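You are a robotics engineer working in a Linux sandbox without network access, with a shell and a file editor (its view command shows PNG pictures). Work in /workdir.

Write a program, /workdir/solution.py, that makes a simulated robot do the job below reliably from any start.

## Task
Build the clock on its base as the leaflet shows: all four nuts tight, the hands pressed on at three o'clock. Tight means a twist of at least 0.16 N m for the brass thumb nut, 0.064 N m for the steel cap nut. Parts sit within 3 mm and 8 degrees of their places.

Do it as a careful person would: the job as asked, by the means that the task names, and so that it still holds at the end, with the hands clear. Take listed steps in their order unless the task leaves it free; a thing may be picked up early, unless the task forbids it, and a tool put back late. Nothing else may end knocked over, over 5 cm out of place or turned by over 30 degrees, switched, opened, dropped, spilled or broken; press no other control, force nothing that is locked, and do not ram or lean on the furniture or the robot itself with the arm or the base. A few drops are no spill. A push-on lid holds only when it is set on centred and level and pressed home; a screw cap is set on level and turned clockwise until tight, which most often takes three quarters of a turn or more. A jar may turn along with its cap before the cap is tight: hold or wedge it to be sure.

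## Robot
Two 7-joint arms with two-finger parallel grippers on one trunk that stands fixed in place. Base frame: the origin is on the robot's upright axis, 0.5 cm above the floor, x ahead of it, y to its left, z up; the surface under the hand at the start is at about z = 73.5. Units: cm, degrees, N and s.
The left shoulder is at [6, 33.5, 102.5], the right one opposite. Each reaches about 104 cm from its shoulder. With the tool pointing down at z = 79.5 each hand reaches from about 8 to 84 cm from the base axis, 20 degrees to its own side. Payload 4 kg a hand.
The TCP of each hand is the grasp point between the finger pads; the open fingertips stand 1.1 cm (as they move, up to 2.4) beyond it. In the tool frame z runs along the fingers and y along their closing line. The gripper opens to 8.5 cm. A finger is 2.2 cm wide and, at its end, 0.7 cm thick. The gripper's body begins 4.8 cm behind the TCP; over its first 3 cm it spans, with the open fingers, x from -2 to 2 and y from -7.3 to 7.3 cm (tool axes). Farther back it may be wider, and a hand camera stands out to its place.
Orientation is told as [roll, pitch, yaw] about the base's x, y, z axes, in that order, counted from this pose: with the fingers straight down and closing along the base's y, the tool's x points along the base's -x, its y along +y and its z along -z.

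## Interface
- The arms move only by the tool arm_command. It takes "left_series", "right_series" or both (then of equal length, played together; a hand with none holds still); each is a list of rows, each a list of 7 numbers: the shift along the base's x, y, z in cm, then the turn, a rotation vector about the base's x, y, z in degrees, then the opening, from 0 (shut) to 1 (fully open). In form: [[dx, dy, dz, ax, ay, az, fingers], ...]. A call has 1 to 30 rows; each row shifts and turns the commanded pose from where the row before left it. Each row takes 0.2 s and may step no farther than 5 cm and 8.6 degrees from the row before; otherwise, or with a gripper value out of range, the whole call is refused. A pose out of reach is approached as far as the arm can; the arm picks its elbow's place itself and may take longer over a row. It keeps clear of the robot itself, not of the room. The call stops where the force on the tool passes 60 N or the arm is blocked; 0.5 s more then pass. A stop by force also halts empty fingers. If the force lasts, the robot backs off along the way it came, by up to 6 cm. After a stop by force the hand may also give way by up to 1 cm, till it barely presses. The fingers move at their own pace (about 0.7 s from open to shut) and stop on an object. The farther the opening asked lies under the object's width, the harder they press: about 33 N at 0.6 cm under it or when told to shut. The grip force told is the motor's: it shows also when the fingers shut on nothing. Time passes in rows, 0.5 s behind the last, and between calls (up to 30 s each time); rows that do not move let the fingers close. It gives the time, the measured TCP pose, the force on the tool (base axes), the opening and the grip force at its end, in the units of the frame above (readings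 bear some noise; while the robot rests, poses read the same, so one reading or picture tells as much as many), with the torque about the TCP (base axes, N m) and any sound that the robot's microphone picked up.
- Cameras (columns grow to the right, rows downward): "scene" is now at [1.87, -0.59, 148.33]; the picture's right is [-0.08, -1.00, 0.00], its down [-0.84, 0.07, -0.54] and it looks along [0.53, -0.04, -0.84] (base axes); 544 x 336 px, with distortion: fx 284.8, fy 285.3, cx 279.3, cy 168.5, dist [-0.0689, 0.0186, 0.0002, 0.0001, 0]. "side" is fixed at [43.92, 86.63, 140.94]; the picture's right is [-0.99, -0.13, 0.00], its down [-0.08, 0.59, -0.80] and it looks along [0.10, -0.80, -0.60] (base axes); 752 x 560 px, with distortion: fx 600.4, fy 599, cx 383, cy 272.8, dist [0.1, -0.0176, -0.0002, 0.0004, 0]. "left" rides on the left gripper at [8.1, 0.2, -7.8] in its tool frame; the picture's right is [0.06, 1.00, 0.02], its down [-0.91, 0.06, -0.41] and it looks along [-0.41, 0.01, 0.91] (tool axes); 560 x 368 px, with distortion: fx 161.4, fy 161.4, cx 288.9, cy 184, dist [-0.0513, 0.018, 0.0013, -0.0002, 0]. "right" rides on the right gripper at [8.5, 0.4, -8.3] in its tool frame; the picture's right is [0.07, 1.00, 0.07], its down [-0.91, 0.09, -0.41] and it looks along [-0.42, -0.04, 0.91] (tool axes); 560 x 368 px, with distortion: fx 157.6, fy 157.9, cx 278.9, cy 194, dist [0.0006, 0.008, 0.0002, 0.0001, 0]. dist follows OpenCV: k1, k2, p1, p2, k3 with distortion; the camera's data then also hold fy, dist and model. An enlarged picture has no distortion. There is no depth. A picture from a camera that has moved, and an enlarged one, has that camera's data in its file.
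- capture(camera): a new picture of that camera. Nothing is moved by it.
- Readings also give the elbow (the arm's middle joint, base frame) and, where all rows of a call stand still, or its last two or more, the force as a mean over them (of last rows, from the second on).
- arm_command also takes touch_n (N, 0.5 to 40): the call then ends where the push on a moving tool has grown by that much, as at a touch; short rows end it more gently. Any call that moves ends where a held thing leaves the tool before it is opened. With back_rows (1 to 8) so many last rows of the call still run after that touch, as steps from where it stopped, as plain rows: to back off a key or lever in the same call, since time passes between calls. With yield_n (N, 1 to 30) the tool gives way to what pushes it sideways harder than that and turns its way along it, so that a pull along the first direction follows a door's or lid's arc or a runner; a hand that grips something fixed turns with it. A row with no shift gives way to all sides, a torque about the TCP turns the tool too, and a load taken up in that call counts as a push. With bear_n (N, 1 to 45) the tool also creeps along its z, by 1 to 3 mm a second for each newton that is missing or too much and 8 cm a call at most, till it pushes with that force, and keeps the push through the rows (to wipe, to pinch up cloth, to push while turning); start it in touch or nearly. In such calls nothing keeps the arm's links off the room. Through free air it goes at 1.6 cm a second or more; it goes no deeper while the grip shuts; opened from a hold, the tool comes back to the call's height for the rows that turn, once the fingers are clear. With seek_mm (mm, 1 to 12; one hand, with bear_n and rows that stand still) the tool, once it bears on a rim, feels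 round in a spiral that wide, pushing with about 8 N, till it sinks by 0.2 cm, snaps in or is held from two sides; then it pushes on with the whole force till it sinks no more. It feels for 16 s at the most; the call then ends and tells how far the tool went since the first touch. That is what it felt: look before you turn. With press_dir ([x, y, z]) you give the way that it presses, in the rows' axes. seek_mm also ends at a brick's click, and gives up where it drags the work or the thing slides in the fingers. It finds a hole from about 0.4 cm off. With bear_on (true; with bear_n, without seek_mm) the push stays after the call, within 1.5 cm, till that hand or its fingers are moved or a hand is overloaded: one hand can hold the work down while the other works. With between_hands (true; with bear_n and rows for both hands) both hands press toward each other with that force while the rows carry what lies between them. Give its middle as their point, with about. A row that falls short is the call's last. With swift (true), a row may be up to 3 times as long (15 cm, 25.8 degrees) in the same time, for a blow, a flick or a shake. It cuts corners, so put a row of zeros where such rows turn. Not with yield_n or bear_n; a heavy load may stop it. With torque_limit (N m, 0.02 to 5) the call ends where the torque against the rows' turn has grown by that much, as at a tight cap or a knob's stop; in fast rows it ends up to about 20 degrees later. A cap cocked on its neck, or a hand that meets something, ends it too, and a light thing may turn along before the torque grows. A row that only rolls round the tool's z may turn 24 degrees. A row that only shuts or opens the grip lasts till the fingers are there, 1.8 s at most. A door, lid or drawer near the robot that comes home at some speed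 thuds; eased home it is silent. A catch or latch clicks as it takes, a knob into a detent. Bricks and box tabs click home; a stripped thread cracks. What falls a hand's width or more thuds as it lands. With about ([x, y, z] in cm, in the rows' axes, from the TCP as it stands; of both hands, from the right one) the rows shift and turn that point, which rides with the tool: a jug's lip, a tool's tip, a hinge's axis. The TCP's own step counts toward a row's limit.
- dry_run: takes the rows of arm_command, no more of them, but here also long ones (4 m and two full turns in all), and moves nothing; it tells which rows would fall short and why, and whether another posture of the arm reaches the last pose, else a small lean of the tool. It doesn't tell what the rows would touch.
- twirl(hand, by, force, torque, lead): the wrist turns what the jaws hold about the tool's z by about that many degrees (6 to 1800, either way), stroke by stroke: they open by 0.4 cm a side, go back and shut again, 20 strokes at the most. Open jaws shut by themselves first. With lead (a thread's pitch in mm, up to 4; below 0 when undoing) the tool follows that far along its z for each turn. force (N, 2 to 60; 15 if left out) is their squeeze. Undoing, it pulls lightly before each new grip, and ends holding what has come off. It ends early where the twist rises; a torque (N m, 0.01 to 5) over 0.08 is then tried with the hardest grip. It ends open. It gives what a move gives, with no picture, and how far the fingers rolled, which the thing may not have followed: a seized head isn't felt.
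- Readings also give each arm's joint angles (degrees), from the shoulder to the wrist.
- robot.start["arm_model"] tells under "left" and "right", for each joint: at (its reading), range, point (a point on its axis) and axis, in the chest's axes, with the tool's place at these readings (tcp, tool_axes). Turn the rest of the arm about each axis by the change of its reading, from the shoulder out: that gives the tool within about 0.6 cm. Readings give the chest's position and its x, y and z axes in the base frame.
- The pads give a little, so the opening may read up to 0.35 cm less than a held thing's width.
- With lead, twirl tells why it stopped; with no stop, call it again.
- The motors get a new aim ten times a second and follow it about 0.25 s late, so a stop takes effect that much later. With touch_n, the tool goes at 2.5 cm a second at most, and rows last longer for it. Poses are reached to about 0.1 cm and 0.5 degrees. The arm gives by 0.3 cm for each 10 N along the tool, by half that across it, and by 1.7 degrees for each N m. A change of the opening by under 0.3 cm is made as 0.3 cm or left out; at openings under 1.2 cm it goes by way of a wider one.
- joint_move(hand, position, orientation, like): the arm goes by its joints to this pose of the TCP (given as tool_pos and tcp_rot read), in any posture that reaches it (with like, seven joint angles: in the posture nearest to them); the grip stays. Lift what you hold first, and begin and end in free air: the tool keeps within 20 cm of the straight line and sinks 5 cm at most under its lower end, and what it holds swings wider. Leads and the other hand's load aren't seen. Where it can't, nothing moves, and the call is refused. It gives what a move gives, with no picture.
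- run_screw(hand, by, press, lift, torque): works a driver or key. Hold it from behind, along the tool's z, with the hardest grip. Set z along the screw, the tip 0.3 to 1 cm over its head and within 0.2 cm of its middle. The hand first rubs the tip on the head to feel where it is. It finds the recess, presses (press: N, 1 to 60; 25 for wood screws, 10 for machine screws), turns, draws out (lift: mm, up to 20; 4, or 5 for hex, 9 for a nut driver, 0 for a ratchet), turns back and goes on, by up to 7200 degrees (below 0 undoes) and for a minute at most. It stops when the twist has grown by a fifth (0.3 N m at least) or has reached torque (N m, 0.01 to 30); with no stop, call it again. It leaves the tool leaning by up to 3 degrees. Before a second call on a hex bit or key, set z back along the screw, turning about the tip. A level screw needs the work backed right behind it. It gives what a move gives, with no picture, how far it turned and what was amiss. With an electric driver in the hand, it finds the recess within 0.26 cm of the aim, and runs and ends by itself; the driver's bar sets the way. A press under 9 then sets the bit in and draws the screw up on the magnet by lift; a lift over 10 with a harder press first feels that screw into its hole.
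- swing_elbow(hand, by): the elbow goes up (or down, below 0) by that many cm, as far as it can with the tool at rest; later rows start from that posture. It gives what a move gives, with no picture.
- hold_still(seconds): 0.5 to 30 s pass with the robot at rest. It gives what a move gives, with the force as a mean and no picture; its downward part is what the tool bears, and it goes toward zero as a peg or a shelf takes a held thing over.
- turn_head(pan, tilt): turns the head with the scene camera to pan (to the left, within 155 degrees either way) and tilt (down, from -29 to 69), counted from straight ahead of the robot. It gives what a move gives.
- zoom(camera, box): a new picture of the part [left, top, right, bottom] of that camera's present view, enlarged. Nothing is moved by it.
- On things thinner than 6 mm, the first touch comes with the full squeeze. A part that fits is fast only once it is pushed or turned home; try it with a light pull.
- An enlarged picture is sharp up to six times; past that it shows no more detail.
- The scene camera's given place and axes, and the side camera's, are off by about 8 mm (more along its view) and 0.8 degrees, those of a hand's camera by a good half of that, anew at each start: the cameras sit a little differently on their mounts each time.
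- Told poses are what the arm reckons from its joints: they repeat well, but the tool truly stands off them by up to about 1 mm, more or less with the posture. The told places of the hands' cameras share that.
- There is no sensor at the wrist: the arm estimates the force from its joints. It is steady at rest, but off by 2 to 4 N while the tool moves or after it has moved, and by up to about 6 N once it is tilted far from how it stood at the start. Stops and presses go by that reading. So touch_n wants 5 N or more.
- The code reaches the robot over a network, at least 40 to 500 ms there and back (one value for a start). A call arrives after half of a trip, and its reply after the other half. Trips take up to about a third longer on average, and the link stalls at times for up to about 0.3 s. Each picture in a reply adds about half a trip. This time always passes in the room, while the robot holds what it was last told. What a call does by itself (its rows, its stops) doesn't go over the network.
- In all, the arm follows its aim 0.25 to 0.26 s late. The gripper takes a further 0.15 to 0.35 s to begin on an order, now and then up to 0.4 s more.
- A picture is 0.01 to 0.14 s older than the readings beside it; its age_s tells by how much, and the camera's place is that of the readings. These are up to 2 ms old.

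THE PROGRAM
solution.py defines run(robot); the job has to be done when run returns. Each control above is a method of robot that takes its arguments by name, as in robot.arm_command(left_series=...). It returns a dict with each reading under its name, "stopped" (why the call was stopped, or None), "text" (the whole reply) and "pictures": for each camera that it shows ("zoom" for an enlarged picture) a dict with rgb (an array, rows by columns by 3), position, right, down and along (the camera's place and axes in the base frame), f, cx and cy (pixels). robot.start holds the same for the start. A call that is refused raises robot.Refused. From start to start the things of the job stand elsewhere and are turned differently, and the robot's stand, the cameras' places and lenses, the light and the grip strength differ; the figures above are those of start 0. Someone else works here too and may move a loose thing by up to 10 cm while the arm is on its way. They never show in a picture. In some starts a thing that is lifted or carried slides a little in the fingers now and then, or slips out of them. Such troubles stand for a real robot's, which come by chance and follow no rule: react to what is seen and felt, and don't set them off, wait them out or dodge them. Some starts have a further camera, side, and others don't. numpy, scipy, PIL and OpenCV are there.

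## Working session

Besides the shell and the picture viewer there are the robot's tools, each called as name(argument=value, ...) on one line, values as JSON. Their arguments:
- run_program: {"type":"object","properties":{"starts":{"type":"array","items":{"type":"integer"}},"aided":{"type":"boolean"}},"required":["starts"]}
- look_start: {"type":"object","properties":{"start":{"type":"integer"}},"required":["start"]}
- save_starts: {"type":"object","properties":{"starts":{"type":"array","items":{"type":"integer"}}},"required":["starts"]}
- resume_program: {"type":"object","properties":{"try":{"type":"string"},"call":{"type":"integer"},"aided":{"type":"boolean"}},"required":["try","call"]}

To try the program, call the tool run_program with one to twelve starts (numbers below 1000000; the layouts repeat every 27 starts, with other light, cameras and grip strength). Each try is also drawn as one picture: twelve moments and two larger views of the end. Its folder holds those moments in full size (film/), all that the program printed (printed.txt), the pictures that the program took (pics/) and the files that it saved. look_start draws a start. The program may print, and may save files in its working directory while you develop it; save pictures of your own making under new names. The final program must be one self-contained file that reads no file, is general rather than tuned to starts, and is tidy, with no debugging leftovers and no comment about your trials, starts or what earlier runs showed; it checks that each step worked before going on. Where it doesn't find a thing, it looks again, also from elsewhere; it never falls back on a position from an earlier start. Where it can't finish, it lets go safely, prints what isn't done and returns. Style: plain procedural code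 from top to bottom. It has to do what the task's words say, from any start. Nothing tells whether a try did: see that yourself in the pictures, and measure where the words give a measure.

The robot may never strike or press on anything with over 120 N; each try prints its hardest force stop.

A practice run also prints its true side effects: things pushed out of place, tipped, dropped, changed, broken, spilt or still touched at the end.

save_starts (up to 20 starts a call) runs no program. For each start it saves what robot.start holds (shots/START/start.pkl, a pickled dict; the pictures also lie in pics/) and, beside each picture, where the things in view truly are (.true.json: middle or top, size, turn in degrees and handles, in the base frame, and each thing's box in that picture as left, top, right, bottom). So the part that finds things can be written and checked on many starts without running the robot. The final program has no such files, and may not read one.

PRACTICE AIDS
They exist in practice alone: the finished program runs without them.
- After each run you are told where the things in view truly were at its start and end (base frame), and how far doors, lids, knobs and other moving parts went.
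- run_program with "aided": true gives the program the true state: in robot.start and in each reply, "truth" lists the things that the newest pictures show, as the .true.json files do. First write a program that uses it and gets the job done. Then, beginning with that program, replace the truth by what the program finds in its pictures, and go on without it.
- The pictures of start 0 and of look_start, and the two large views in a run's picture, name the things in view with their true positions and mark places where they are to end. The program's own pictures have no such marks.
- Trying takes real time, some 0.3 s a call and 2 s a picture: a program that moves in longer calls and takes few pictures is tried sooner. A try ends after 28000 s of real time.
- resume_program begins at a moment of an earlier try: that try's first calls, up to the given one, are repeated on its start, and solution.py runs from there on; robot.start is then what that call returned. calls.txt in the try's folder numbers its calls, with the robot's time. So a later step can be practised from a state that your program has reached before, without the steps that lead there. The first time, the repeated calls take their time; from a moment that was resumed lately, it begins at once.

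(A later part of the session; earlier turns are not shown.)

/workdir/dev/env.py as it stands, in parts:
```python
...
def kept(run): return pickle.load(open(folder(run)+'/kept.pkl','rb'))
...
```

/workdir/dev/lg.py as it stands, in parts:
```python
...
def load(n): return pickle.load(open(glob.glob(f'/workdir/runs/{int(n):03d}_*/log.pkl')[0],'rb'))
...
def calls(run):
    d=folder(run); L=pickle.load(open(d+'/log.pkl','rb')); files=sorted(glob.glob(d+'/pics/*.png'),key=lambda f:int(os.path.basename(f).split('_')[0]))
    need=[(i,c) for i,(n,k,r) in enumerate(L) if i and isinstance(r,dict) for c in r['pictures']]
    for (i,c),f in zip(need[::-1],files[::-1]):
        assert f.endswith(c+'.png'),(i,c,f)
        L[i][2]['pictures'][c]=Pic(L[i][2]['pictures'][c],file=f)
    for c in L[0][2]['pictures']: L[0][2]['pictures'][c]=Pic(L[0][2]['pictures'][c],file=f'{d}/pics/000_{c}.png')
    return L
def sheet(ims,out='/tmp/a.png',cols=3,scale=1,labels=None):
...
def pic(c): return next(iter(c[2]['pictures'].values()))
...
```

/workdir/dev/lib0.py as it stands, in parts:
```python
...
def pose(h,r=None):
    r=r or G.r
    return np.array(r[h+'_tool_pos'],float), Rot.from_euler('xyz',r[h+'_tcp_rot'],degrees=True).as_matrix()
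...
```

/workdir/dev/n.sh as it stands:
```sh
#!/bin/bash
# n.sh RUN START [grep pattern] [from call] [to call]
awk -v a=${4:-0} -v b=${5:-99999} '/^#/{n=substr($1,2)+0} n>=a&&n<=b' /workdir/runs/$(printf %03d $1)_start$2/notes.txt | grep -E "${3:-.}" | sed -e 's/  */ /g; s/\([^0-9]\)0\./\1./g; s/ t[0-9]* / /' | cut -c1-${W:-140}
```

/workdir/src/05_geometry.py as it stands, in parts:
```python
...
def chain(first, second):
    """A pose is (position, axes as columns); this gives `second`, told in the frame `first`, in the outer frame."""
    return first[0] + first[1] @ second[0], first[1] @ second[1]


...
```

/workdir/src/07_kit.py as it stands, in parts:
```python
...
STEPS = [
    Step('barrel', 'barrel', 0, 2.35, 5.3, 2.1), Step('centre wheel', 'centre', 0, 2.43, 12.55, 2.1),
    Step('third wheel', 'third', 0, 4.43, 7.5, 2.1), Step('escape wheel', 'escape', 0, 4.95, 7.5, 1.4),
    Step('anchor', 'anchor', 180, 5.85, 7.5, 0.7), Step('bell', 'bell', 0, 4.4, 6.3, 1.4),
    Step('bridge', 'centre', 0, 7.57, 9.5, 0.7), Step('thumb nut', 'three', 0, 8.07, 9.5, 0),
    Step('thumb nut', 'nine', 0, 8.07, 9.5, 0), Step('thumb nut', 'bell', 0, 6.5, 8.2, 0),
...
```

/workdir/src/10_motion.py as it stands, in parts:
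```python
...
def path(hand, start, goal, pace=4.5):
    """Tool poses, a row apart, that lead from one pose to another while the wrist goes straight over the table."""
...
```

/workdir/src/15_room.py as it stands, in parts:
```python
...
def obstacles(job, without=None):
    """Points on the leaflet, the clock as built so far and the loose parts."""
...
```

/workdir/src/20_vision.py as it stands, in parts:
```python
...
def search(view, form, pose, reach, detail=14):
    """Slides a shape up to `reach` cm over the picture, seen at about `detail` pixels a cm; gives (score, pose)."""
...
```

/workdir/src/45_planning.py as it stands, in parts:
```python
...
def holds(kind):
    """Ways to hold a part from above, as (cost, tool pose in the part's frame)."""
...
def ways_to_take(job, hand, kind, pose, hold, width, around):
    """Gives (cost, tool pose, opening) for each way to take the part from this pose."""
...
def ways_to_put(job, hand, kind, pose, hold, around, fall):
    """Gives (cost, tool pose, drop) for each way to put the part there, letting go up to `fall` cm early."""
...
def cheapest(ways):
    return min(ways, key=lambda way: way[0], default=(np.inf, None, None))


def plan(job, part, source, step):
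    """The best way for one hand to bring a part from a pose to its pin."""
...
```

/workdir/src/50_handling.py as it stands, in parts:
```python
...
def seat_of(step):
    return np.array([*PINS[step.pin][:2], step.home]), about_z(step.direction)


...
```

```bash
cd /workdir && W=190 dev/n.sh 18 115 | grep -v -E "survey|calibrate|settle|state" | head -120
```

```text
#114 == barrel barrel direct left .9 [30. -. .] [-13.56 -. ] 5.45 6.85
#116 spot barrel .58 off [-.06 .04 -.03] tilt 0
#120 inspect barrel .66 off [-.07 .02 .07] tilt 0 lean .0
#123 take barrel [.02 .01 .01] 5.4 False
#125 in hand barrel .67 [-.01 .02 . ] lean .0 off [-.12 . .06] tilt 0 5.4
#135 locate 8 [.03 .03 .04] [-.09 -.01 .15] off [-.15 .01 .12] tilt 0
#136 in hand barrel .74 [ .05 -.04 -. ] lean .0 off [.02 .07 .21] tilt 0 5.4
#139 in hand barrel .71 [-.05 .03 . ] lean .0 off [-.13 .03 .1 ] tilt 0 5.4
#142 gate 0 -.57 [.4, -1.1, -1.3]
#143 lowered .09 0 [.8, -1.1, 1.4] 5.4
#149 seated barrel 2 .58 [.06 .01 .02] -.0 true off [-.11 . .17] tilt 0
#149 == centre wheel centre direct left 1.46 [20. 12. -.] [-13.87 12. ] 1.25 2.65
#151 spot centre wheel .62 off [ .08 -.05 -1.03] tilt 0
#155 inspect centre wheel .7 off [-.03 -.05 .18] tilt 0 lean .0
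#158 take centre wheel [. .05 .05] 1.16 False
#160 in hand centre wheel .67 [ .05 -.06 . ] lean .0 off [-.06 -. .3 ] tilt 1 1.16
#168 locate 9 [.01 .01 .03] [.04 .03 . ] off [-.11 .03 .12] tilt 0
#169 in hand centre wheel .72 [-.08 .02 -. ] lean .0 off [-.05 .03 .21] tilt 1 1.16
#172 in hand centre wheel .73 [.09 .06 . ] lean .0 off [-.03 .03 .25] tilt 1 1.16
#176 gate 0 -.61 [2.3, -1.8, 1.7]
#177 lowered .14 0 [3.1, -1.7, 2.5] 1.16
#183 seated centre wheel 2 .52 [-. .04 -.09] -.0 true off [-.01 .03 .25] tilt 1
#183 == third wheel third direct left 1.72 [10. 12. .] [-63.8 12. ] 1.25 2.65
#185 spot third wheel .76 off [-.08 -.05 -.03] tilt 0
#189 inspect third wheel .41 off [-5.19 -3.86 .19] tilt 1 lean .0
#189 LOST third wheel
#193 follow .78 [ .18 .03 -.26]
#218 examine third wheel .58 lean .0 gap -.01 [80.55 54.42 74.71] off [-.15 .02 .11] tilt 0
#218 == third wheel third direct left 1.98 [20. 22. -.] [56.2 22. ] 1.25 2.65
#220 spot third wheel .76 off [-.1 -. .12] tilt 0
#224 inspect third wheel .7 off [-.1 .01 .1 ] tilt 0 lean .0
#227 take third wheel [.05 .01 .02] 1.19 False
#229 in hand third wheel .68 [-.03 -.01 . ] lean .0 off [-.08 .03 .2 ] tilt 1 1.19
#237 locate 9 [.02 .02 .04] [ . -. .02] off [-.1 .03 .14] tilt 0
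#238 in hand third wheel .55 [.05 .01 . ] lean .0 off [-.11 .03 .11] tilt 1 1.19
#241 in hand third wheel .66 [-.02 -. . ] lean .0 off [-.03 .01 .24] tilt 1 1.19
#246 gate 0 -.59 [-1.5, -2.0, 2.1]
#247 lowered .05 0 [-1.2, -.5, .5] 1.16
#253 seated third wheel 2 .63 [-.04 -. -.1 ] -.0 true off [.01 .07 .17] tilt 1
#253 == escape wheel escape direct left .95 [20. 12. -.] [-23.7 12. ] 1.25 2.65
#255 spot escape wheel .64 off [-.13 -.02 .12] tilt 0
#259 inspect escape wheel .64 off [-.11 -.03 -.02] tilt 0 lean .0
#262 take escape wheel [-.02 .05 .04] 1.24 False
#264 in hand escape wheel .53 [.02 .03 . ] lean 1.74 off [-.05 -.02 -. ] tilt 1 1.24
#272 locate 8 [.01 .01 .02] [ .02 .01 -.02] off [-.09 .04 .13] tilt 0
#273 in hand escape wheel .52 [-.01 -.07 -. ] lean 1.75 off [-.04 .05 .05] tilt 1 1.24
#276 in hand escape wheel .53 [-.05 -.04 . ] lean 1.84 off [-.09 .19 .02] tilt 2 1.24
#281 gate 0 -.7 [.3, 1.0, .8]
#282 lowered .09 0 [-1.3, 1.2, 3.7] 1.24
#288 seated escape wheel 2 .62 [-.03 -.03 .02] -.0 true off [-.04 .05 .08] tilt 0
#288 == anchor anchor RELAY right .9 [ 7.5 -. . ] [113. -.] 1.25 2.65
#291 spot anchor .73 off [.01 .01 .12] -.1 tilt 0
#295 inspect anchor .81 off [ .02 .01 -.05] -.1 tilt 0 lean .0
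#298 take anchor [-.04 .03 -.06] 1.19 False
#302 set down [113. -. .] [-.04 .01 -.08] lean .0 1.19
#310 examine anchor .65 lean .0 gap -.16 [61.17 -9.86 74.57] off [-.02 -.05 -.03] .5 tilt 0
#310 == anchor anchor direct left 3.08 [-111.99 22. . ] [-41.3 22. ] 1.25 2.65
#313 spot anchor .67 off [-.01 -.01 .13] -.1 tilt 0
#317 inspect anchor .78 off [-.03 -.02 .19] -.1 tilt 0 lean .0
#320 take anchor [ .02 -.06 -.03] 1.19 False
#322 in hand anchor .59 [.03 .01 . ] lean .0 off [-.11 -.08 .21] -.2 tilt 0 1.19
#330 locate 9 [.02 .02 .05] [ . -. -.03] off [-.08 .04 .09] tilt 0
#331 in hand anchor .63 [-.04 -.02 . ] lean .0 off [-.04 .03 .21] .4 tilt 0 1.19
#334 in hand anchor .54 [. .04 . ] lean .0 off [-.08 -.01 .29] -.0 tilt 0 1.19
#336 gate 0 -.56 [-1.6, .8, 4.6]
#337 lowered -.04 .7 [-1.7, 1.4, 1.4] 1.19
#343 seated anchor 2 .72 [-.03 -.02 .06] -1.99 true off [-.09 .04 .14] 1.2 tilt 1
#343 == bell bell direct left .08 [-10. -. .] [-3.77 -. ] 4.8 6.2
#345 spot bell .83 off [-.05 .04 .12] tilt 0
#349 inspect bell .74 off [-.05 .05 .09] tilt 0 lean .0
#352 take bell [.05 .02 .01] 4.81 False
#354 in hand bell .61 [ .04 -.01 -. ] lean .0 off [.01 .02 .12] tilt 0 4.81
#365 locate 11 [.03 .04 .05] [-.05 -.03 .05] off [-.13 . .15] tilt 0
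#366 in hand bell .55 [-.05 .01 . ] lean .0 off [-.11 . .2 ] tilt 0 4.81
#369 in hand bell .6 [ .06 -.04 . ] lean .0 off [ .01 -. .2 ] tilt 0 4.81
#374 gate 0 -.57 [-.3, -.5, 1.0]
#375 lowered .24 0 [-1.6, -1.1, 5.1] 4.81
#381 seated bell 2 .67 [-.07 -.06 .09] .0 true off [.03 .03 .05] tilt 0
#381 == bridge centre direct left 1.99 [-72.19 -. . ] [-63.86 -. ] 2.2 3.6
#383 spot bridge .36 off [-.06 .01 .12] -.5 tilt 0
#387 inspect bridge .9 off [-.09 . .1 ] -.5 tilt 0 lean 2.38
#390 take bridge [-. -.03 .09] .0 False
#392 LOST bridge
#396 follow .73 [ .15 .04 -.23]
#419 examine bridge .9 lean .0 gap 1.54 [57.64 9.77 75.78] off [-.06 -.03 -.02] -179.6 tilt 0
#419 == bridge centre direct left 2.35 [-78.63 -. . ] [-63.86 -. ] 2.2 3.6
#420 >> ['right hand out of reach, approached as far as the arm can: row 18 (row 18: joint 1 at its end (1 is ']
#423 spot bridge .29 off [-.14 .01 -.02] .0 tilt 0
#427 inspect bridge .89 off [-.06 .02 .17] .1 tilt 0 lean 1.66
#430 take bridge [ .01 -.02 -.02] 2.19 False
#432 in hand bridge .86 [ .09 -.05 -. ] lean 1.32 off [ .05 -.04 .2 ] 179.9 tilt 0 2.19
#449 locate 14 [.02 .03 .06] [ .05 -.02 . ] off [-.08 -.01 .15] tilt 0
#450 in hand bridge .79 [ .02 .04 -. ] lean .0 off [-.02 -.05 .19] -179.8 tilt 1 2.19
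#453 in hand bridge .76 [ .07 . -. ] lean .0 off [ .01 -.11 .23] -179.7 tilt 1 2.19
#460 gate 0 -.47 [1.0, -2.6, 1.0]
#462 in hand bridge .72 [ .09 .01 -. ] lean .0 off [ .06 -.16 .33] 179.9 tilt 3 2.19
#463 >> ['stopped in row 3 (left hand): the held thing left the tool; the commanded pose is now the measured o']
#470 gate 0 .27 [.0, 1.9, .9]
#473 >> ['heard: thud, thud', 'stopped in row 7 (left hand): the held thing left the tool; the commanded pose is now the measured o']
#474 >> ['heard: thud', 'stops so far: 1, the hardest at 121 N', 'stopped in row 4 (left hand): the force on the tool passed its limit at 121 N (the readings are from']
#475 >> ['stops so far: 1, the hardest at 121 N']
#476 >> ['stops so far: 1, the hardest at 121 N']
#476 set down [-78.63 -. . ] [-. -.35 10.66] lean 1.3 .0
#477 >> ['stops so far: 1, the hardest at 121 N']
#478 >> ['stops so far: 1, the hardest at 121 N']
#479 >> ['stops so far: 1, the hardest at 121 N']
#480 >> ['stops so far: 1, the hardest at 121 N']
#482 >> ['stops so far: 1, the hardest at 121 N']
#484 >> ['stops so far: 1, the hardest at 121 N']
#485 examine bridge .24 lean 25.84 gap -1.39 [59.27 10.09 75.03] off [ .87 -.01 -7.17] -178.1 tilt 0
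#485 LOST bridge
#486 >> ['stops so far: 1, the hardest at 121 N']
#487 >> ['stops so far: 1, the hardest at 121 N']
#489 follow .46 [-14.64 -5.62 -1.43]
#505 >> ['stops so far: 1, the hardest at 121 N']
#507 >> ['stops so far: 1, the hardest at 121 N']
#509 >> ['stops so far: 1, the hardest at 121 N']
#510 examine bridge .16 lean 9.9 gap -.18 [64.69 12.02 75.93] off [ 6.29 1.92 -6.27] -.6 tilt 0
#511 >> ['stops so far: 1, the hardest at 121 N']
#513 >> ['stops so far: 1, the hardest at 121 N']
```

View /workdir/runs/018_start115/film.png

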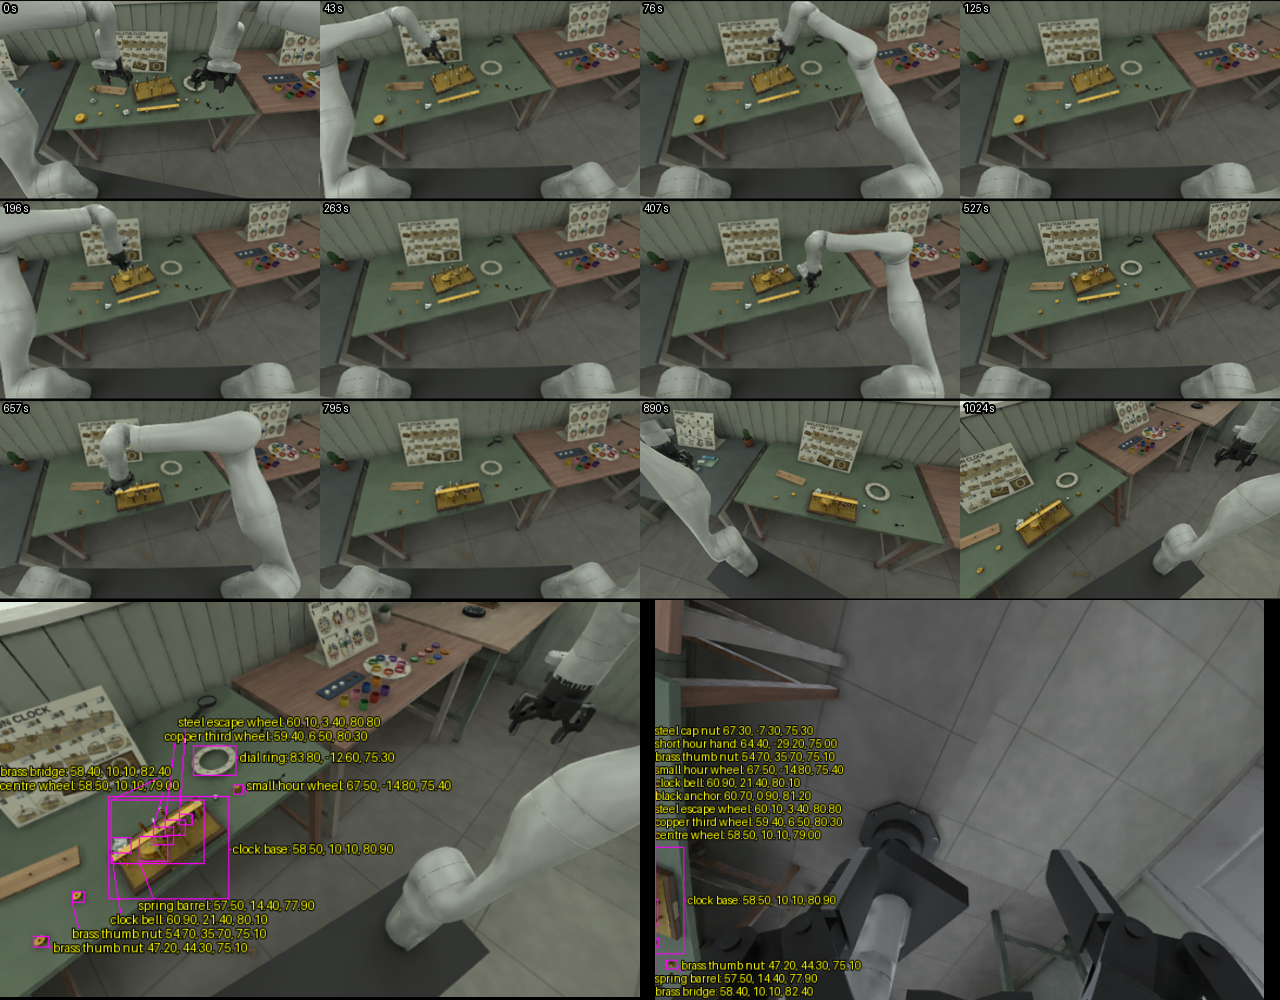

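```bash
cd /workdir && cat dev/lg.py | head -50; python3 - <<'E'
exec(open('dev/env.py').read())
L=calls('18_115')
for i in list(range(386,393))+list(range(452,478)):
    n,k,r=L[i]
    if n=='arm_command':
        s=np.array(k.get('left_series') or k.get('right_series'))
        print(i,len(s),s[:,:6].sum(0).round(2),round(s[-1,6],2),{a:b for a,b in k.items() if 'series' not in a},r['left_tool_pos'],r['left_tcp_rot'],r['left_force'],r['left_opening'],r['left_grasp_force'],(r['stopped'] or '')[:50], round(r['time'],1))
    else:
        print(i,n,[(t['centre'],t['yaw'],t['tilt']) for t in r.get('truth',[]) if 'bridge' in t['name']])
E
```

```text
import pickle,sys,glob,os,numpy as np
from PIL import Image, ImageDraw
def load(n): return pickle.load(open(glob.glob(f'/workdir/runs/{int(n):03d}_*/log.pkl')[0],'rb'))
def folder(run):
    a,_,b=str(run).partition('_'); return sorted(glob.glob(f'/workdir/runs/{int(a):03d}_start{b or "*"}'))[0]
class Pic(dict):
    def __missing__(s,k):
        if k=='rgb': return np.array(Image.open(s['file']).convert('RGB'))
        raise KeyError(k)
def calls(run):
    d=folder(run); L=pickle.load(open(d+'/log.pkl','rb')); files=sorted(glob.glob(d+'/pics/*.png'),key=lambda f:int(os.path.basename(f).split('_')[0]))
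    need=[(i,c) for i,(n,k,r) in enumerate(L) if i and isinstance(r,dict) for c in r['pictures']]
    for (i,c),f in zip(need[::-1],files[::-1]):
        assert f.endswith(c+'.png'),(i,c,f)
        L[i][2]['pictures'][c]=Pic(L[i][2]['pictures'][c],file=f)
    for c in L[0][2]['pictures']: L[0][2]['pictures'][c]=Pic(L[0][2]['pictures'][c],file=f'{d}/pics/000_{c}.png')
    return L
def sheet(ims,out='/tmp/a.png',cols=3,scale=1,labels=None):
    ims=[Image.fromarray(i) for i in ims]
    if scale!=1: ims=[i.resize((int(i.width*scale),int(i.height*scale)),Image.LANCZOS) for i in ims]
    w=max(i.width for i in ims);h=max(i.height for i in ims)
    M=Image.new('RGB',(w*min(cols,len(ims)),h*((len(ims)+cols-1)//cols)))
    for k,i in enumerate(ims):
        i=i.convert('RGB')
        if labels: ImageDraw.Draw(i).text((3,3),str(labels[k]),fill=(255,255,0))
        M.paste(i,((k%cols)*w,(k//cols)*h))
    M.save(out)
def pic(c): return next(iter(c[2]['pictures'].values()))
if __name__=='__main__':
    L=calls(sys.argv[1]); idx=[]
    for a in sys.argv[2].split(','):
        lo,_,hi=a.partition('-'); idx+=[i for i in range(int(lo),min(len(L),int(hi or lo)+1)) if isinstance(L[i][2],dict) and L[i][2]['pictures']]
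    sheet([pic(L[i])['rgb'] for i in idx],'/tmp/a.png',int(sys.argv[3]) if len(sys.argv)>3 else 3,float(sys.argv[4]) if len(sys.argv)>4 else 1,idx)
386 5 [ 0.02 -0.02 -9.98  0.35  0.22  0.01] 0.42 {} [57.34, 9.7, 81.67] [-0.1, -0.3, 107.8] [-1.0, 0.5, 2.0] 3.59 0.0  512.7
387 zoom [([57.4, 9.7, 76.0], 108.0, 0)]
388 2 [ 0.13  0.06 -1.65 -1.1   2.25 -0.31] 0.42 {} [57.44, 9.81, 80.01] [2.3, 0.3, 107.3] [-0.4, -0.5, 1.2] 3.59 0.1  514.1
389 5 [-0.03 -0.07 -1.54  0.    0.    0.  ] 0.42 {'touch_n': 11} [57.38, 9.73, 78.56] [2.3, 0.3, 107.3] [0.9, -1.5, 3.4] 3.59 0.1  515.7
390 1 [0. 0. 0. 0. 0. 0.] 0.0 {} [57.42, 9.72, 78.77] [2.4, 0.3, 107.4] [1.8, 0.0, 3.6] 0.0 35.6  517.0
391 1 [0. 0. 0. 0. 0. 0.] 0.42 {} [57.43, 9.69, 78.54] [2.4, 0.3, 107.4] [0.3, -0.6, 2.4] 3.59 0.1  518.4
392 6 [0. 0. 3. 0. 0. 0.] 0.42 {} [57.37, 9.72, 81.6] [2.4, 0.3, 107.4] [0.9, -0.5, -0.1] 3.59 0.2  520.3
452 3 [-0.07  0.06 -1.53 -0.   -0.    0.39] 0.0 {} [73.12, 15.26, 90.18] [0.2, 0.0, 116.3] [0.3, 0.6, 0.1] 2.19 44.1  612.2
453 capture [([73.2, 15.2, 87.7], 116.0, 1)]
454 3 [ 0.02  0.   -0.03  0.    0.   -0.13] 0.0 {} [73.07, 15.22, 90.15] [0.2, 0.0, 116.2] [0.7, 0.2, -1.3] 2.19 44.0  613.8
455 3 [ 0.07  0.04 -0.    0.    0.   -0.03] 0.0 {} [73.23, 15.27, 90.1] [0.2, 0.0, 116.3] [1.1, -0.7, -0.2] 2.19 43.6  615.0
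456 3 [-0.09 -0.01  0.05  0.    0.   -0.13] 0.0 {} [73.07, 15.23, 90.18] [0.2, 0.0, 116.2] [-0.6, -2.4, -1.6] 2.19 43.9  616.3
457 3 [ 0.07  0.03 -0.03  0.    0.   -0.03] 0.0 {} [73.15, 15.29, 90.23] [0.2, 0.1, 115.8] [-0.1, -0.3, -1.1] 2.19 43.3  617.5
458 3 [-0.02 -0.03 -0.08  0.    0.    0.37] 0.0 {} [73.19, 15.21, 90.09] [0.2, 0.1, 116.3] [-0.7, -0.5, 1.1] 2.19 44.0  618.8
459 3 [-0.06  0.05  0.06  0.    0.   -0.13] 0.0 {} [73.13, 15.33, 90.15] [0.2, 0.1, 116.3] [0.1, -0.6, 0.5] 2.19 43.6  620.0
460 7 [ 0.    0.   -0.85  0.    0.    0.  ] 0.0 {'touch_n': 8} [73.1, 15.3, 89.38] [0.2, 0.3, 116.3] [1.0, -2.6, 1.0] 2.19 43.5  622.0
461 3 [ 0.04 -0.04 -2.28  0.27  0.13 -0.13] 0.0 {} [73.12, 15.3, 88.88] [-0.3, 0.3, 116.1] [-8.2, 1.4, 23.1] 2.19 44.2  623.3
462 capture [([73.2, 15.2, 86.4], 116.0, 3)]
463 3 [-0.04  0.05 -1.78  0.    0.    0.18] 0.0 {} [73.35, 15.45, 87.04] [-0.8, 0.3, 116.4] [0.3, -1.3, 0.2] 1.27 44.7 stopped in row 3 (left hand): the held thing left  625.0
464 3 [-0.29 -0.11  0.06  0.    0.   -0.12] 0.0 {} [73.34, 15.45, 87.05] [-1.1, 0.4, 116.5] [4.8, -0.8, -0.4] 1.27 43.5  626.2
465 3 [-0.29 -0.11  0.05  0.    0.   -0.22] 0.0 {} [73.33, 15.45, 87.05] [-1.3, 0.5, 116.3] [10.9, -1.0, -2.9] 1.27 43.3  627.5
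466 3 [-0.29 -0.11  0.05  0.    0.   -0.02] 0.0 {} [72.84, 15.34, 87.07] [-0.8, 0.4, 116.2] [6.5, 1.9, 0.7] 0.59 43.2  628.7
467 3 [0.22 0.   0.03 0.   0.   0.08] 0.0 {} [72.85, 15.33, 87.07] [-0.5, 0.2, 116.2] [1.7, 2.8, 0.6] 0.59 43.2  630.0
468 3 [0.23 0.01 0.03 0.   0.   0.08] 0.0 {} [72.86, 15.33, 87.07] [-0.5, 0.0, 116.2] [-3.1, 4.5, 0.7] 0.59 43.6  631.2
469 7 [ 0.    0.   -0.82  0.    0.    0.  ] 0.0 {'touch_n': 8} [72.85, 15.33, 87.07] [-0.5, 0.0, 116.2] [-0.5, 1.9, 0.7] 0.59 43.2 stopped in row 7 (left hand): the force on the too 633.2
470 7 [ 0.    0.   -0.82  0.    0.    0.  ] 0.0 {'touch_n': 8} [72.85, 15.33, 87.07] [-0.4, 0.1, 116.2] [0.0, 1.9, 0.9] 0.59 43.6 stopped in row 6 (left hand): the force on the too 635.0
471 2 [0.  0.  0.4 0.  0.  0. ] 0.0 {} [72.86, 15.33, 87.07] [-0.4, 0.0, 116.2] [0.8, 1.4, -7.3] 0.59 43.1  636.1
472 2 [ 0.22  0.02  0.25 -0.31 -0.04  0.08] 0.0 {} [72.87, 15.33, 87.07] [-0.1, -0.2, 116.1] [-3.0, 1.7, -9.3] 0.59 43.2  637.1
473 7 [-15.23  -5.56   4.58  -0.22   0.03 -14.73] 0.0 {} [57.88, 9.72, 92.39] [-0.7, 0.7, 101.6] [-0.7, 0.2, -0.8] 0.0 35.0 stopped in row 7 (left hand): the held thing left  639.6
474 6 [ -0.24   0.05 -12.83   0.55   0.83  -0.23] 0.0 {} [57.65, 9.41, 89.02] [-1.3, 0.9, 101.6] [-3.0, 2.5, 2.5] 0.0 34.5 stopped in row 4 (left hand): the force on the too 641.0
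475 30 [ 0.    0.   -8.93  0.    0.    0.  ] 0.0 {'touch_n': 8} [57.64, 9.41, 89.02] [-1.4, 1.0, 101.6] [-0.1, 1.2, 1.9] 0.0 34.8 stopped in row 3 (left hand): the force on the too 642.3
476 30 [ 0.    0.   -8.93  0.    0.    0.  ] 0.0 {'touch_n': 8} [57.64, 9.42, 89.02] [-1.4, 1.0, 101.6] [-0.9, 0.5, 1.4] 0.0 34.1 stopped in row 3 (left hand): the force on the too 643.5
477 1 [0. 0. 0. 0. 0. 0.] 0.38 {} [57.35, 9.32, 88.72] [-0.8, 0.8, 101.4] [-5.9, -0.7, -2.3] 3.24 0.1  644.8
```

```bash
cd /workdir && W=170 dev/n.sh 18 88 | grep -v -E "survey|calibrate|settle|state" | sed -n '/== escape/,$p' | head -40; echo; W=170 dev/n.sh 18 27 "==|LOST|examine|>>|set down|follow" | head -60
```

```text
#228 == escape wheel escape direct left .95 [20. 12. -.] [-23.66 12. ] 1.25 2.65
#230 spot escape wheel .65 off [-.13 -.04 -.01] tilt 0
#234 inspect escape wheel .63 off [-.08 -.04 -.2 ] tilt 0 lean .0
#237 take escape wheel [-.03 -.01 .06] 1.23 False
#239 in hand escape wheel .48 [-.03 -. . ] lean .0 off [-.02 -.04 -.17] tilt 0 1.23
#240 >> ['heard: thud', 'stopped in row 5 (left hand): the held thing left the tool; the commanded pose is now the measured o']
#243 LOST escape wheel
#247 follow .81 [.14 .1 .13]
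#269 examine escape wheel .14 lean 132.92 gap -.7 [94.53 16.87 75.92] off [ 33.53 -39.83 2.42] tilt 135
#275 examine escape wheel .13 lean 127.23 gap -.13 [91.69 23.81 76.49] off [ 30.69 -32.89 2.99] tilt 135
#281 examine escape wheel .09 lean 142.27 gap 1.06 [91.86 23.59 77.86] off [ 30.86 -33.11 4.36] tilt 135
#287 examine escape wheel .13 lean 135.66 gap 1.24 [93.59 30.61 77.91] off [ 32.59 -26.09 4.41] tilt 135
#301 examine escape wheel .2 lean 138.19 gap -1.09 [65.61 -2.17 75.64] off [ 4.61 -58.87 2.14] tilt 135
#307 examine escape wheel .23 lean 42.69 gap -.0 [50.71 26.85 74.98] off [-10.29 -29.85 1.48] tilt 135
#313 examine escape wheel .2 lean .0 gap -.82 [67.18 -7.36 73.76] off [ 6.18 -64.06 .26] tilt 135
#319 examine escape wheel .17 lean 138.18 gap -.21 [53.74 20.81 76.51] off [ -7.26 -35.89 3.01] tilt 135
#323 follow .8 [.16 .11 .11]
#344 examine escape wheel .1 lean 128.36 gap -.84 [93.45 22.19 75.79] off [ 32.45 -34.51 2.29] tilt 135
#350 examine escape wheel .13 lean 136.15 gap -.94 [94.17 16.98 75.75] off [ 33.17 -39.72 2.25] tilt 135
#356 examine escape wheel .12 lean 134.01 gap 1.08 [92.52 25.03 77.72] off [ 31.52 -31.67 4.22] tilt 135
#362 examine escape wheel .11 lean 136.76 gap 1.02 [93.38 30.8 77.71] off [ 32.38 -25.9 4.21] tilt 135
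#366 follow .8 [-.02 .05 .05]
#390 examine escape wheel .13 lean 133.94 gap .99 [92.56 24.98 77.62] off [ 31.56 -31.72 4.12] tilt 135
#396 examine escape wheel .11 lean 129.24 gap 1.11 [92.21 22.19 77.73] off [ 31.21 -34.51 4.23] tilt 135
#402 examine escape wheel .14 lean 136.23 gap -.03 [94.64 16.4 76.65] off [ 33.64 -40.3 3.15] tilt 135
#408 examine escape wheel .12 lean 135.32 gap -6.25 [95.98 12.66 70.42] off [ 34.98 -44.04 -3.08] tilt 135
#412 follow .8 [ .37 .08 -.01]
#436 examine escape wheel .11 lean 45.78 gap -1.03 [93.71 23.4 74.06] off [ 32.71 -33.3 .56] tilt 135
#442 examine escape wheel .12 lean 133.38 gap .23 [94.5 16.51 76.86] off [ 33.5 -40.19 3.36] tilt 135
#448 examine escape wheel .12 lean 130.21 gap -.01 [93.39 9.48 76.62] off [ 32.39 -47.22 3.12] tilt 135
#454 examine escape wheel .18 lean 130.51 gap .54 [88.75 48.14 77.16] off [27.75 -8.56 3.66] tilt 135
#455 calls 455 real 1006 cpu 247

#122 == barrel barrel direct left .89 [-20. -. .] [-37.94 -. ] 5.45 6.85
#162 == centre wheel centre direct left 1.24 [10. -. .] [-58.17 -. ] 1.25 2.65
#195 == third wheel third direct left .17 [ . -. .] [-68.13 -. ] 1.25 2.65
#207 >> ['heard: thud', 'stopped in row 11 (left hand): the held thing left the tool; the commanded pose is now the measured ']
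#215 LOST third wheel
#219 follow .83 [ .11 -.01 -.11]
#251 examine third wheel .71 lean .0 gap -.05 [57.09 16.38 73.26] off [-.01 -.02 -.04] tilt 0
#251 == third wheel third direct left .05 [-19.98 -. . ] [-67.98 -. ] 1.25 2.65
#252 >> ['right hand out of reach, approached as far as the arm can: row 20 (row 20: joint 1 at its end (1 is ']
#284 == escape wheel escape direct right .07 [60. -. .] [51.89 -. ] 1.25 2.65
#323 == anchor anchor direct right 1.57 [-37.5 -. . ] [-65.46 -. ] 1.25 2.65
#359 == bell bell direct left .1 [ . -. .] [-47.96 -. ] 4.8 6.2
#397 == bridge centre direct left 1.49 [-77.88 . . ] [-88.16 -. ] 2.2 3.6
#409 >> ['stopped in row 6 (left hand): the held thing left the tool; the commanded pose is now the measured o']
#421 LOST bridge
#425 follow .77 [ .03 .02 -. ]
#454 examine bridge .9 lean .0 gap .51 [ 40.3 -11.88 73.28] off [-.1 .02 -.02] 179.7 tilt 0
#454 == bridge centre direct left 4.14 [-96.28 -. . ] [-88.19 -. ] 2.2 3.6
#498 == thumb nut three direct right .72 [10. -. .] [41.87 -. ] 2.2 3.6
#609 == thumb nut nine direct right .79 [80. -. .] [22.06 -. ] 2.2 3.6
#717 == thumb nut bell direct right .31 [30. -. .] [22.04 -. ] 2.2 3.6
#834 follow .73 [-.1 .04 .08]
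#862 examine hour wheel .13 lean 122.41 gap 5.29 [58.37 -2.17 80.05] off [32.67 21.43 6.75] tilt 0
#868 examine hour wheel .12 lean 177.5 gap -.6 [58.34 -5.73 74.31] off [32.64 17.87 1.01] tilt 0
#874 examine hour wheel .1 lean 124.82 gap -1.39 [56.28 7.82 73.39] off [30.58 31.42 .09] tilt 0
#880 examine hour wheel .12 lean 127.49 gap 1.56 [57.94 -.35 76.37] off [32.24 23.25 3.07] tilt 0
#894 examine hour wheel .14 lean 122.48 gap 5.7 [ 47.51 -15.4 80.45] off [21.81 8.2 7.15] tilt 0
#900 examine hour wheel .16 lean 125.41 gap 2.72 [52.2 -5.9 77.5] off [26.5 17.7 4.2] tilt 0
#906 examine hour wheel .17 lean 126.08 gap 1.94 [52.32 -3.45 76.74] off [26.62 20.15 3.44] tilt 0
#912 examine hour wheel .15 lean 123.48 gap 3.0 [ 52.34 -17.79 77.75] off [26.64 5.81 4.45] tilt 0
#913 >> ['right hand out of reach, approached as far as the arm can: row 11 (row 11: joint 1 at its end (1 is ']
#917 follow .73 [-.09 .03 .07]
#945 examine hour wheel .13 lean 124.19 gap 4.3 [58.2 -.95 79.06] off [32.5 22.65 5.76] tilt 0
#951 examine hour wheel .12 lean 177.68 gap -.57 [58.38 -5.73 74.34] off [32.68 17.87 1.04] tilt 0
#957 examine hour wheel .13 lean 126.05 gap .12 [57.88 7.34 74.91] off [32.18 30.94 1.61] tilt 0
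#963 examine hour wheel .12 lean 122.21 gap 2.72 [58.78 -.3 77.48] off [33.08 23.3 4.18] tilt 0
#967 follow .74 [-.05 -.02 -.05]
#993 examine hour wheel .13 lean 128.24 gap 4.12 [58.19 -.99 78.94] off [32.49 22.61 5.64] tilt 0
#999 examine hour wheel .12 lean 123.45 gap -1.24 [58.86 -6.19 73.51] off [33.16 17.41 .21] tilt 0
#1005 examine hour wheel .13 lean 126.64 gap .12 [57.87 7.4 74.92] off [32.17 31. 1.62] tilt 0
#1011 examine hour wheel .09 lean 125.87 gap 1.0 [58.09 -.12 75.79] off [32.39 23.48 2.49] tilt 0
#1015 follow .72 [ .04 .09 -.13]
#1045 examine hour wheel .12 lean 126.43 gap .61 [58.08 -4.14 75.4 ] off [32.38 19.46 2.1 ] tilt 0
#1051 examine hour wheel .12 lean 125.19 gap 3.91 [58.64 -7.85 78.68] off [32.94 15.75 5.38] tilt 0
#1057 examine hour wheel .16 lean 121.22 gap 1.68 [52.17 6.15 76.45] off [26.47 29.75 3.15] tilt 0
#1063 examine hour wheel .13 lean 115.03 gap .4 [56.19 8.66 75.22] off [30.49 32.26 1.92] tilt 0
#1064 >> ['right hand out of reach, approached as far as the arm can: row 17 (row 17: joint 1 at its end (1 is ']
```

```bash
cd /workdir && for s in 84 93 55; do echo "--- $s"; W=150 dev/n.sh 18 $s "RELAY|LOST|examine|>> \['[^h]|set down|calls|bridge" | grep -v "passed the\|force on the tool\|in hand bridge\|survey\|spot"| head -40; done
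```

```text
--- 84
#329 == bridge centre direct right 2.25 [94.07 12. -. ] [77.09 12. ] 2.2 3.6
#336 inspect bridge .89 off [-.12 -.06 -.14] -.0 tilt 0 lean .0
#339 take bridge [ .02 -. .01] 2.2 False
#379 seated bridge 2 .7 [-.04 -.05 .02] .02 true off [-.03 -.02 -.19] -179.9 tilt 0
#510 LOST thumb nut
#533 examine thumb nut .79 lean .0 gap .06 [ 54.26 -28.73 73.96] off [-.04 -.03 -.04] tilt 0
#539 examine thumb nut .2 lean 89.36 gap .34 [80.48 -8.62 75.34] off [ 9.28 7.38 -6.76] tilt 0
#545 examine thumb nut .63 lean 90.17 gap -.11 [49.98 17.1 74.89] off [-.42 -.4 1.29] tilt 90
#710 == thumb nut bell RELAY left 4.68 [ 35.2 -10.17 .01] [-114.07 64. ] 2.2 3.6
#725 set down [-114.07 64. -. ] [.01 .04 .41] lean 15.1 2.13
#728 >> ['left hand out of reach, approached as far as the arm can: row 18 (row 18: joint 1 at its end (1 is a']
#735 examine thumb nut .68 lean .0 gap .08 [52.75 12.51 74.02] off [.05 .01 .02] tilt 180
#736 >> ['right hand out of reach, approached as far as the arm can: row 19 (row 19: joint 1 at its end (1 is ']
#1203 calls 1203 real 2577 cpu 126
--- 93
#345 == bridge centre direct left 1.52 [-70.59 -. . ] [-78.73 -. ] 2.2 3.6
#351 inspect bridge .9 off [ .03 -.03 .02] .2 tilt 0 lean .0
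#354 take bridge [-.03 .01 -.02] 2.2 False
#400 seated bridge 2 .7 [ .15 -.08 -.04] .03 true off [-.14 .05 -.08] -179.7 tilt 0
#667 LOST thumb nut
#691 examine thumb nut .28 lean 92.3 gap .8 [76.39 6.01 75.1 ] off [ 7.09 8.21 -6.1 ] tilt 0
#697 examine thumb nut .78 lean .0 gap .02 [84.98 37.21 73.19] off [-.02 -.09 .09] tilt 0
#871 set down [-27.6 . . ] [-.01 -.04 -.08] lean .3 2.45
#879 examine dial .85 lean .0 gap -.08 [ 72.78 -13.94 73.06] off [-.02 .06 -.04] -.4 tilt 0
#907 set down [-28.36 -. . ] [-. -.07 .01] lean .36 2.45
#915 examine dial .85 lean .0 gap -.1 [ 72.9 -14.07 73.04] off [ . .03 -.06] -.5 tilt 0
#1008 == minute hand centre RELAY right 3.07 [ 1.5 32. . ] [-53.81 34. ] 1.45 2.85
#1021 set down [-53.81 34. . ] [.07 .05 .04] lean 2.0 1.4
#1029 examine minute hand .8 lean .0 gap -.03 [ 58.06 -27.64 73.14] off [.01 .01 .04] -.0 tilt 0
#1177 calls 1177 real 2277 cpu 129
--- 55
#130 >> ['stopped in row 4 (left hand): the held thing left the tool; the commanded pose is now the measured o']
#134 LOST barrel
#165 examine barrel .57 lean .0 gap -.0 [46.58 34.97 73.07] off [-.02 -.03 .07] tilt 0
#241 LOST third wheel
#271 examine third wheel .7 lean .0 gap .1 [42.66 23.16 73.08] off [ .06 -.04 .08] tilt 0
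#339 == anchor anchor RELAY left 2.22 [-10.5 22. . ] [-59.15 22. ] 1.25 2.65
#352 set down [-59.15 22. . ] [.07 .06 .02] lean .2 1.19
#361 examine anchor .67 lean .0 gap .07 [49.43 34.03 73.06] off [ .07 -.01 .06] .2 tilt 0
#433 == bridge centre direct left 1.52 [-73.44 . . ] [-72.9 -. ] 2.2 3.6
#439 inspect bridge .91 off [-.03 .07 .02] 179.6 tilt 0 lean .0
#442 take bridge [-.02 -.01 -. ] 2.21 False
#484 seated bridge 2 .69 [-.06 .07 . ] -.16 true off [ .03 -.05 .01] .1 tilt 0
#494 >> ['stopped in row 5 (left hand): the held thing left the tool; the commanded pose is now the measured o']
#494 LOST thumb nut
#522 examine thumb nut .72 lean .0 gap .03 [ 62.28 -28.88 73.07] off [.08 .02 .07] tilt 0
#529 examine thumb nut .74 lean .0 gap .0 [ 51. -20.31 73.04] off [. .09 .04] tilt 0
#535 examine thumb nut .69 lean .0 gap .01 [75.57 50.65 73.05] off [-.03 .05 .05] tilt 0
#1137 calls 1137 real 2425 cpu 210
```

```bash
cd /workdir && python3 - <<'E'
exec(open('dev/env.py').read())
L=calls('18_88'); M=calls('18_27')
print([(i,L[i][0],L[i][1].get('box')) for i in range(243,268) if L[i][0]!='arm_command'])
ims=[pic(L[246])['rgb'],pic(M[833])['rgb']]
sheet(ims,cols=2,scale=1.5)
E
dev/n.sh 18 84 "TIGHT|twist" 736 900 | tail -8; dev/n.sh 18 93 "dial|locate|gate|>>" 840 960 | head -30
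```

```text
[(243, 'zoom', [252, 147, 345, 208]), (245, 'turn_head', None), (246, 'capture', None), (247, 'zoom', [146, 85, 330, 198]), (248, 'zoom', [263, 94, 354, 150]), (249, 'zoom', [203, 146, 294, 202]), (250, 'zoom', [104, 129, 195, 185]), (251, 'zoom', [121, 162, 211, 218]), (252, 'zoom', [140, 88, 231, 144]), (253, 'zoom', [142, 78, 233, 134]), (254, 'zoom', [171, 138, 261, 194]), (255, 'zoom', [173, 101, 264, 157]), (256, 'zoom', [186, 148, 277, 204]), (257, 'zoom', [244, 77, 335, 133]), (258, 'zoom', [243, 53, 334, 109]), (259, 'zoom', [243, 113, 334, 169]), (260, 'zoom', [260, 134, 350, 190]), (261, 'zoom', [300, 95, 390, 151]), (262, 'zoom', [283, 49, 374, 105]), (263, 'zoom', [306, 131, 397, 187]), (265, 'zoom', [313, 177, 406, 239]), (267, 'zoom', [236, 32, 335, 97])]
#867 twist -.12
#871 twist .14
#875 twist .05
#878 twist .02
#883 twist .05
#888 twist .15
#892 twist .18
#896 twist .22
#842 == dial centre direct right .18 [-27.6 . . ] [-48.68 -. ] 2.5 3.9
#845 spot dial .82 off [-.02 -.02 .06] .6 tilt 0
#849 inspect dial .77 off [-.03 .01 .01] .4 tilt 0 lean .0
#852 take dial [-.01 .04 -.04] 2.45 False
#854 in hand dial .69 [.08 .03 . ] lean .0 off [.04 .04 .09] .2 tilt 0 2.45
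#868 locate 4 [.01 .06 .19] [-.04 .02 . ] off [-.09 -.03 -.06] tilt 0
#879 examine dial .85 lean .0 gap -.08 [ 72.78 -13.94 73.06] off [-.02 .06 -.04] -.4 tilt 0
#879 == dial centre direct right .19 [-28.36 -. . ] [-48.68 -. ] 2.5 3.9
#881 spot dial .8 off [-. -. .04] -.3 tilt 0
#885 inspect dial .78 off [-.01 .03 -. ] -.2 tilt 0 lean .0
#888 take dial [ .08 . -.1 ] 2.45 False
#890 in hand dial .69 [-.02 .03 . ] lean .0 off [.04 .04 .08] .4 tilt 0 2.45
#904 locate 4 [.01 .07 .22] [-.02 .04 .01] off [-.07 -.02 -.05] tilt 0
#915 examine dial .85 lean .0 gap -.1 [ 72.9 -14.07 73.04] off [ . .03 -.06] -.5 tilt 0
#915 == dial centre direct right .19 [-28.51 -. . ] [-48.68 -. ] 2.5 3.9
#917 spot dial .81 off [ .02 -.04 .04] -.3 tilt 0
#921 inspect dial .77 off [ .02 . -.01] -.0 tilt 0 lean .0
#924 take dial [ .07 -.02 -.02] 2.45 False
#926 in hand dial .67 [ .01 .05 -. ] lean .0 off [ .02 -. -.05] .2 tilt 0 2.45
#940 locate 5 [.01 .02 .22] [-.03 .01 .03] off [-.08 -.04 -.03] tilt 0
#941 in hand dial .7 [ .01 .01 -. ] lean .0 off [-.01 .02 -.02] .4 tilt 0 2.45
#944 in hand dial .7 [-.03 -.01 -. ] lean .0 off [-.06 -.03 -.03] .9 tilt 0 2.45
#951 gate 0 -.49 [2.2, -1.0, -.3]
#958 seated dial 2 .72 [ .01 -. -.15] -.45 true off [-.08 -.04 .07] .3 tilt 0
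```

View /tmp/a.png

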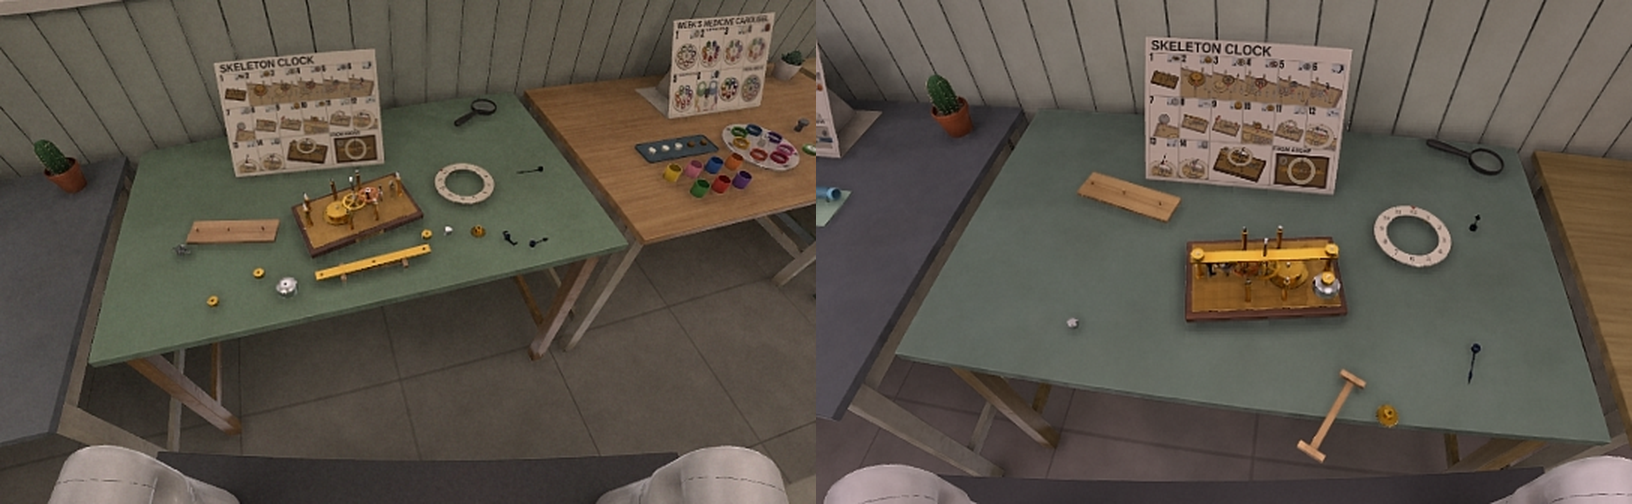

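```bash
cd /workdir && python3 - <<'E'
exec(open('dev/env.py').read())
for run in ('18_115','18_27','18_93','18_55','18_84'):
    job=SimpleNamespace(**pickle.loads([k for k in kept(run) if k[1]=='state'][6][2]))
    part=[p for p in job.loose if p.kind=='bridge'][0]; step=STEPS[6]
    w=plan(job,part,part.pose,step); print(run,w.hand,w.hold[0],round(w.cost,2),w.drop,part.pose[0][2]-job.base[0][2])
    around,target=obstacles(job,part),chain(job.base,seat_of(step))
    for cost,hold in list(holds('bridge'))[:20]:
        p=cheapest(ways_to_put(job,w.hand,'bridge',target,hold,around,step.fall)); t=cheapest(ways_to_take(job,w.hand,'bridge',part.pose,hold,2.2,around))
        if run=='18_115' and hold[1][0,0]>0: print('  ',hold[0],round(cost,2),round(p[0],2),p[2],round(t[0],2))
E
cat > /tmp/t.py <<'E'
exec(open('/workdir/dev/env.py').read())
import re
for d in sorted(glob.glob('/workdir/runs/01[4-8]_*')):
    run=os.path.basename(d); run=f"{int(run[:3])}_{run.split('start')[1]}"
    try: L=pickle.load(open(d+'/log.pkl','rb'))
    except Exception: continue
    for i,(n,k,r) in enumerate(L):
        if n=='arm_command' and 'left the tool' in (r['stopped'] or ''):
            h='left' if 'left_series' in k else 'right'
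            j=i; dist=0
            while not(L[j][0]=='arm_command' and (L[j][1].get(h+'_series') or [[1]*7])[-1][6]>0): j-=1
            g=[x for x in range(j+1,i+1) if L[x][0]=='arm_command']
            p0=np.array(L[g[0]][2][h+'_tool_pos']); p=np.array(r[h+'_tool_pos'])
            print(run,i,'w',L[g[0]][2][h+'_opening'],'dt',round(r['time']-L[g[0]][2]['time'],1),'up',round(p[2]-p0[2],1),'side',round(norm((p-p0)[:2]),1),re.search('row \d+',r['stopped'])[0])
E
python3 /tmp/t.py
```

```text
18_115 left [0.    0.    2.573] 1.99 0 1.1760410904434337
   [0.    0.    2.173] 0.0 0.62 0 2.05
   [-2.5    0.     2.173] 1.25 0.27 0 2.05
   [2.5   0.    2.173] 1.25 0.59 0 2.05
   [-4.     0.     2.173] 2.0 0.08 0 2.05
   [4.    0.    2.173] 2.0 0.39 0 2.04
   [0.    0.    2.573] 1.2 0.6 0 0.19
   [-2.5    0.     2.573] 2.45 0.24 0 0.19
   [2.5   0.    2.573] 2.45 0.56 0 0.19
   [-4.     0.     2.573] 3.2 0.08 0 0.19
   [4.    0.    2.573] 3.2 0.39 0 0.19
18_27 left [0.    0.    2.573] 1.49 0 1.2405881013196165
18_93 left [0.    0.    2.573] 1.52 0 1.1813518149550788
18_55 left [0.    0.    2.573] 1.52 0 1.1429359208003973
18_84 right [-0.21   0.     2.349] 2.25 0 1.1783437533221246
14_59 487 w 2.15 dt 1.8 up 1.1 side 0.1 row 2
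14_59 1176 w 2.18 dt 2.8 up 1.1 side 0.8 row 5
14_59 1189 w 2.18 dt 2.2 up 0.9 side 0.6 row 4
14_59 1200 w 2.18 dt 2.2 up 1.0 side 0.5 row 4
14_59 1206 w 2.18 dt 2.7 up 0.9 side 0.9 row 5
15_27 264 w 1.49 dt 5.0 up 14.1 side 26.5 row 10
15_27 311 w 0.0 dt 1.3 up 1.0 side 0.3 row 3
15_55 538 w 2.11 dt 4.1 up 14.1 side 8.6 row 6
16_84 676 w 2.13 dt 3.8 up 14.4 side 12.1 row 6
16_93 161 w 1.23 dt 1.7 up 3.1 side 0.0 row 6
17_109 276 w 2.27 dt 4.9 up 14.2 side 15.7 row 13
17_120 301 w 2.29 dt 1.3 up 2.6 side 0.0 row 5
18_115 463 w 2.19 dt 27.1 up 8.5 side 16.6 row 3
18_115 473 w 2.19 dt 41.7 up 13.8 side 0.2 row 7
18_27 207 w 1.16 dt 5.2 up 14.1 side 30.4 row 11
18_27 409 w 2.19 dt 4.3 up 13.0 side 10.5 row 6
18_55 130 w 5.31 dt 3.9 up 14.1 side 2.4 row 4
18_55 494 w 2.21 dt 1.4 up 2.7 side 0.0 row 5
18_84 499 w 2.28 dt 5.7 up 14.0 side 36.8 row 14
18_88 240 w 1.23 dt 3.8 up 14.3 side 7.6 row 5/tmp/t.py:14: SyntaxWarning: invalid escape sequence '\d'
  print(run,i,'w',L[g[0]][2][h+'_opening'],'dt',round(r['time']-L[g[0]][2]['time'],1),'up',round(p[2]-p0[2],1),'side',round(norm((p-p0)[:2]),1),re.search('row \d+',r['stopped'])[0])
```

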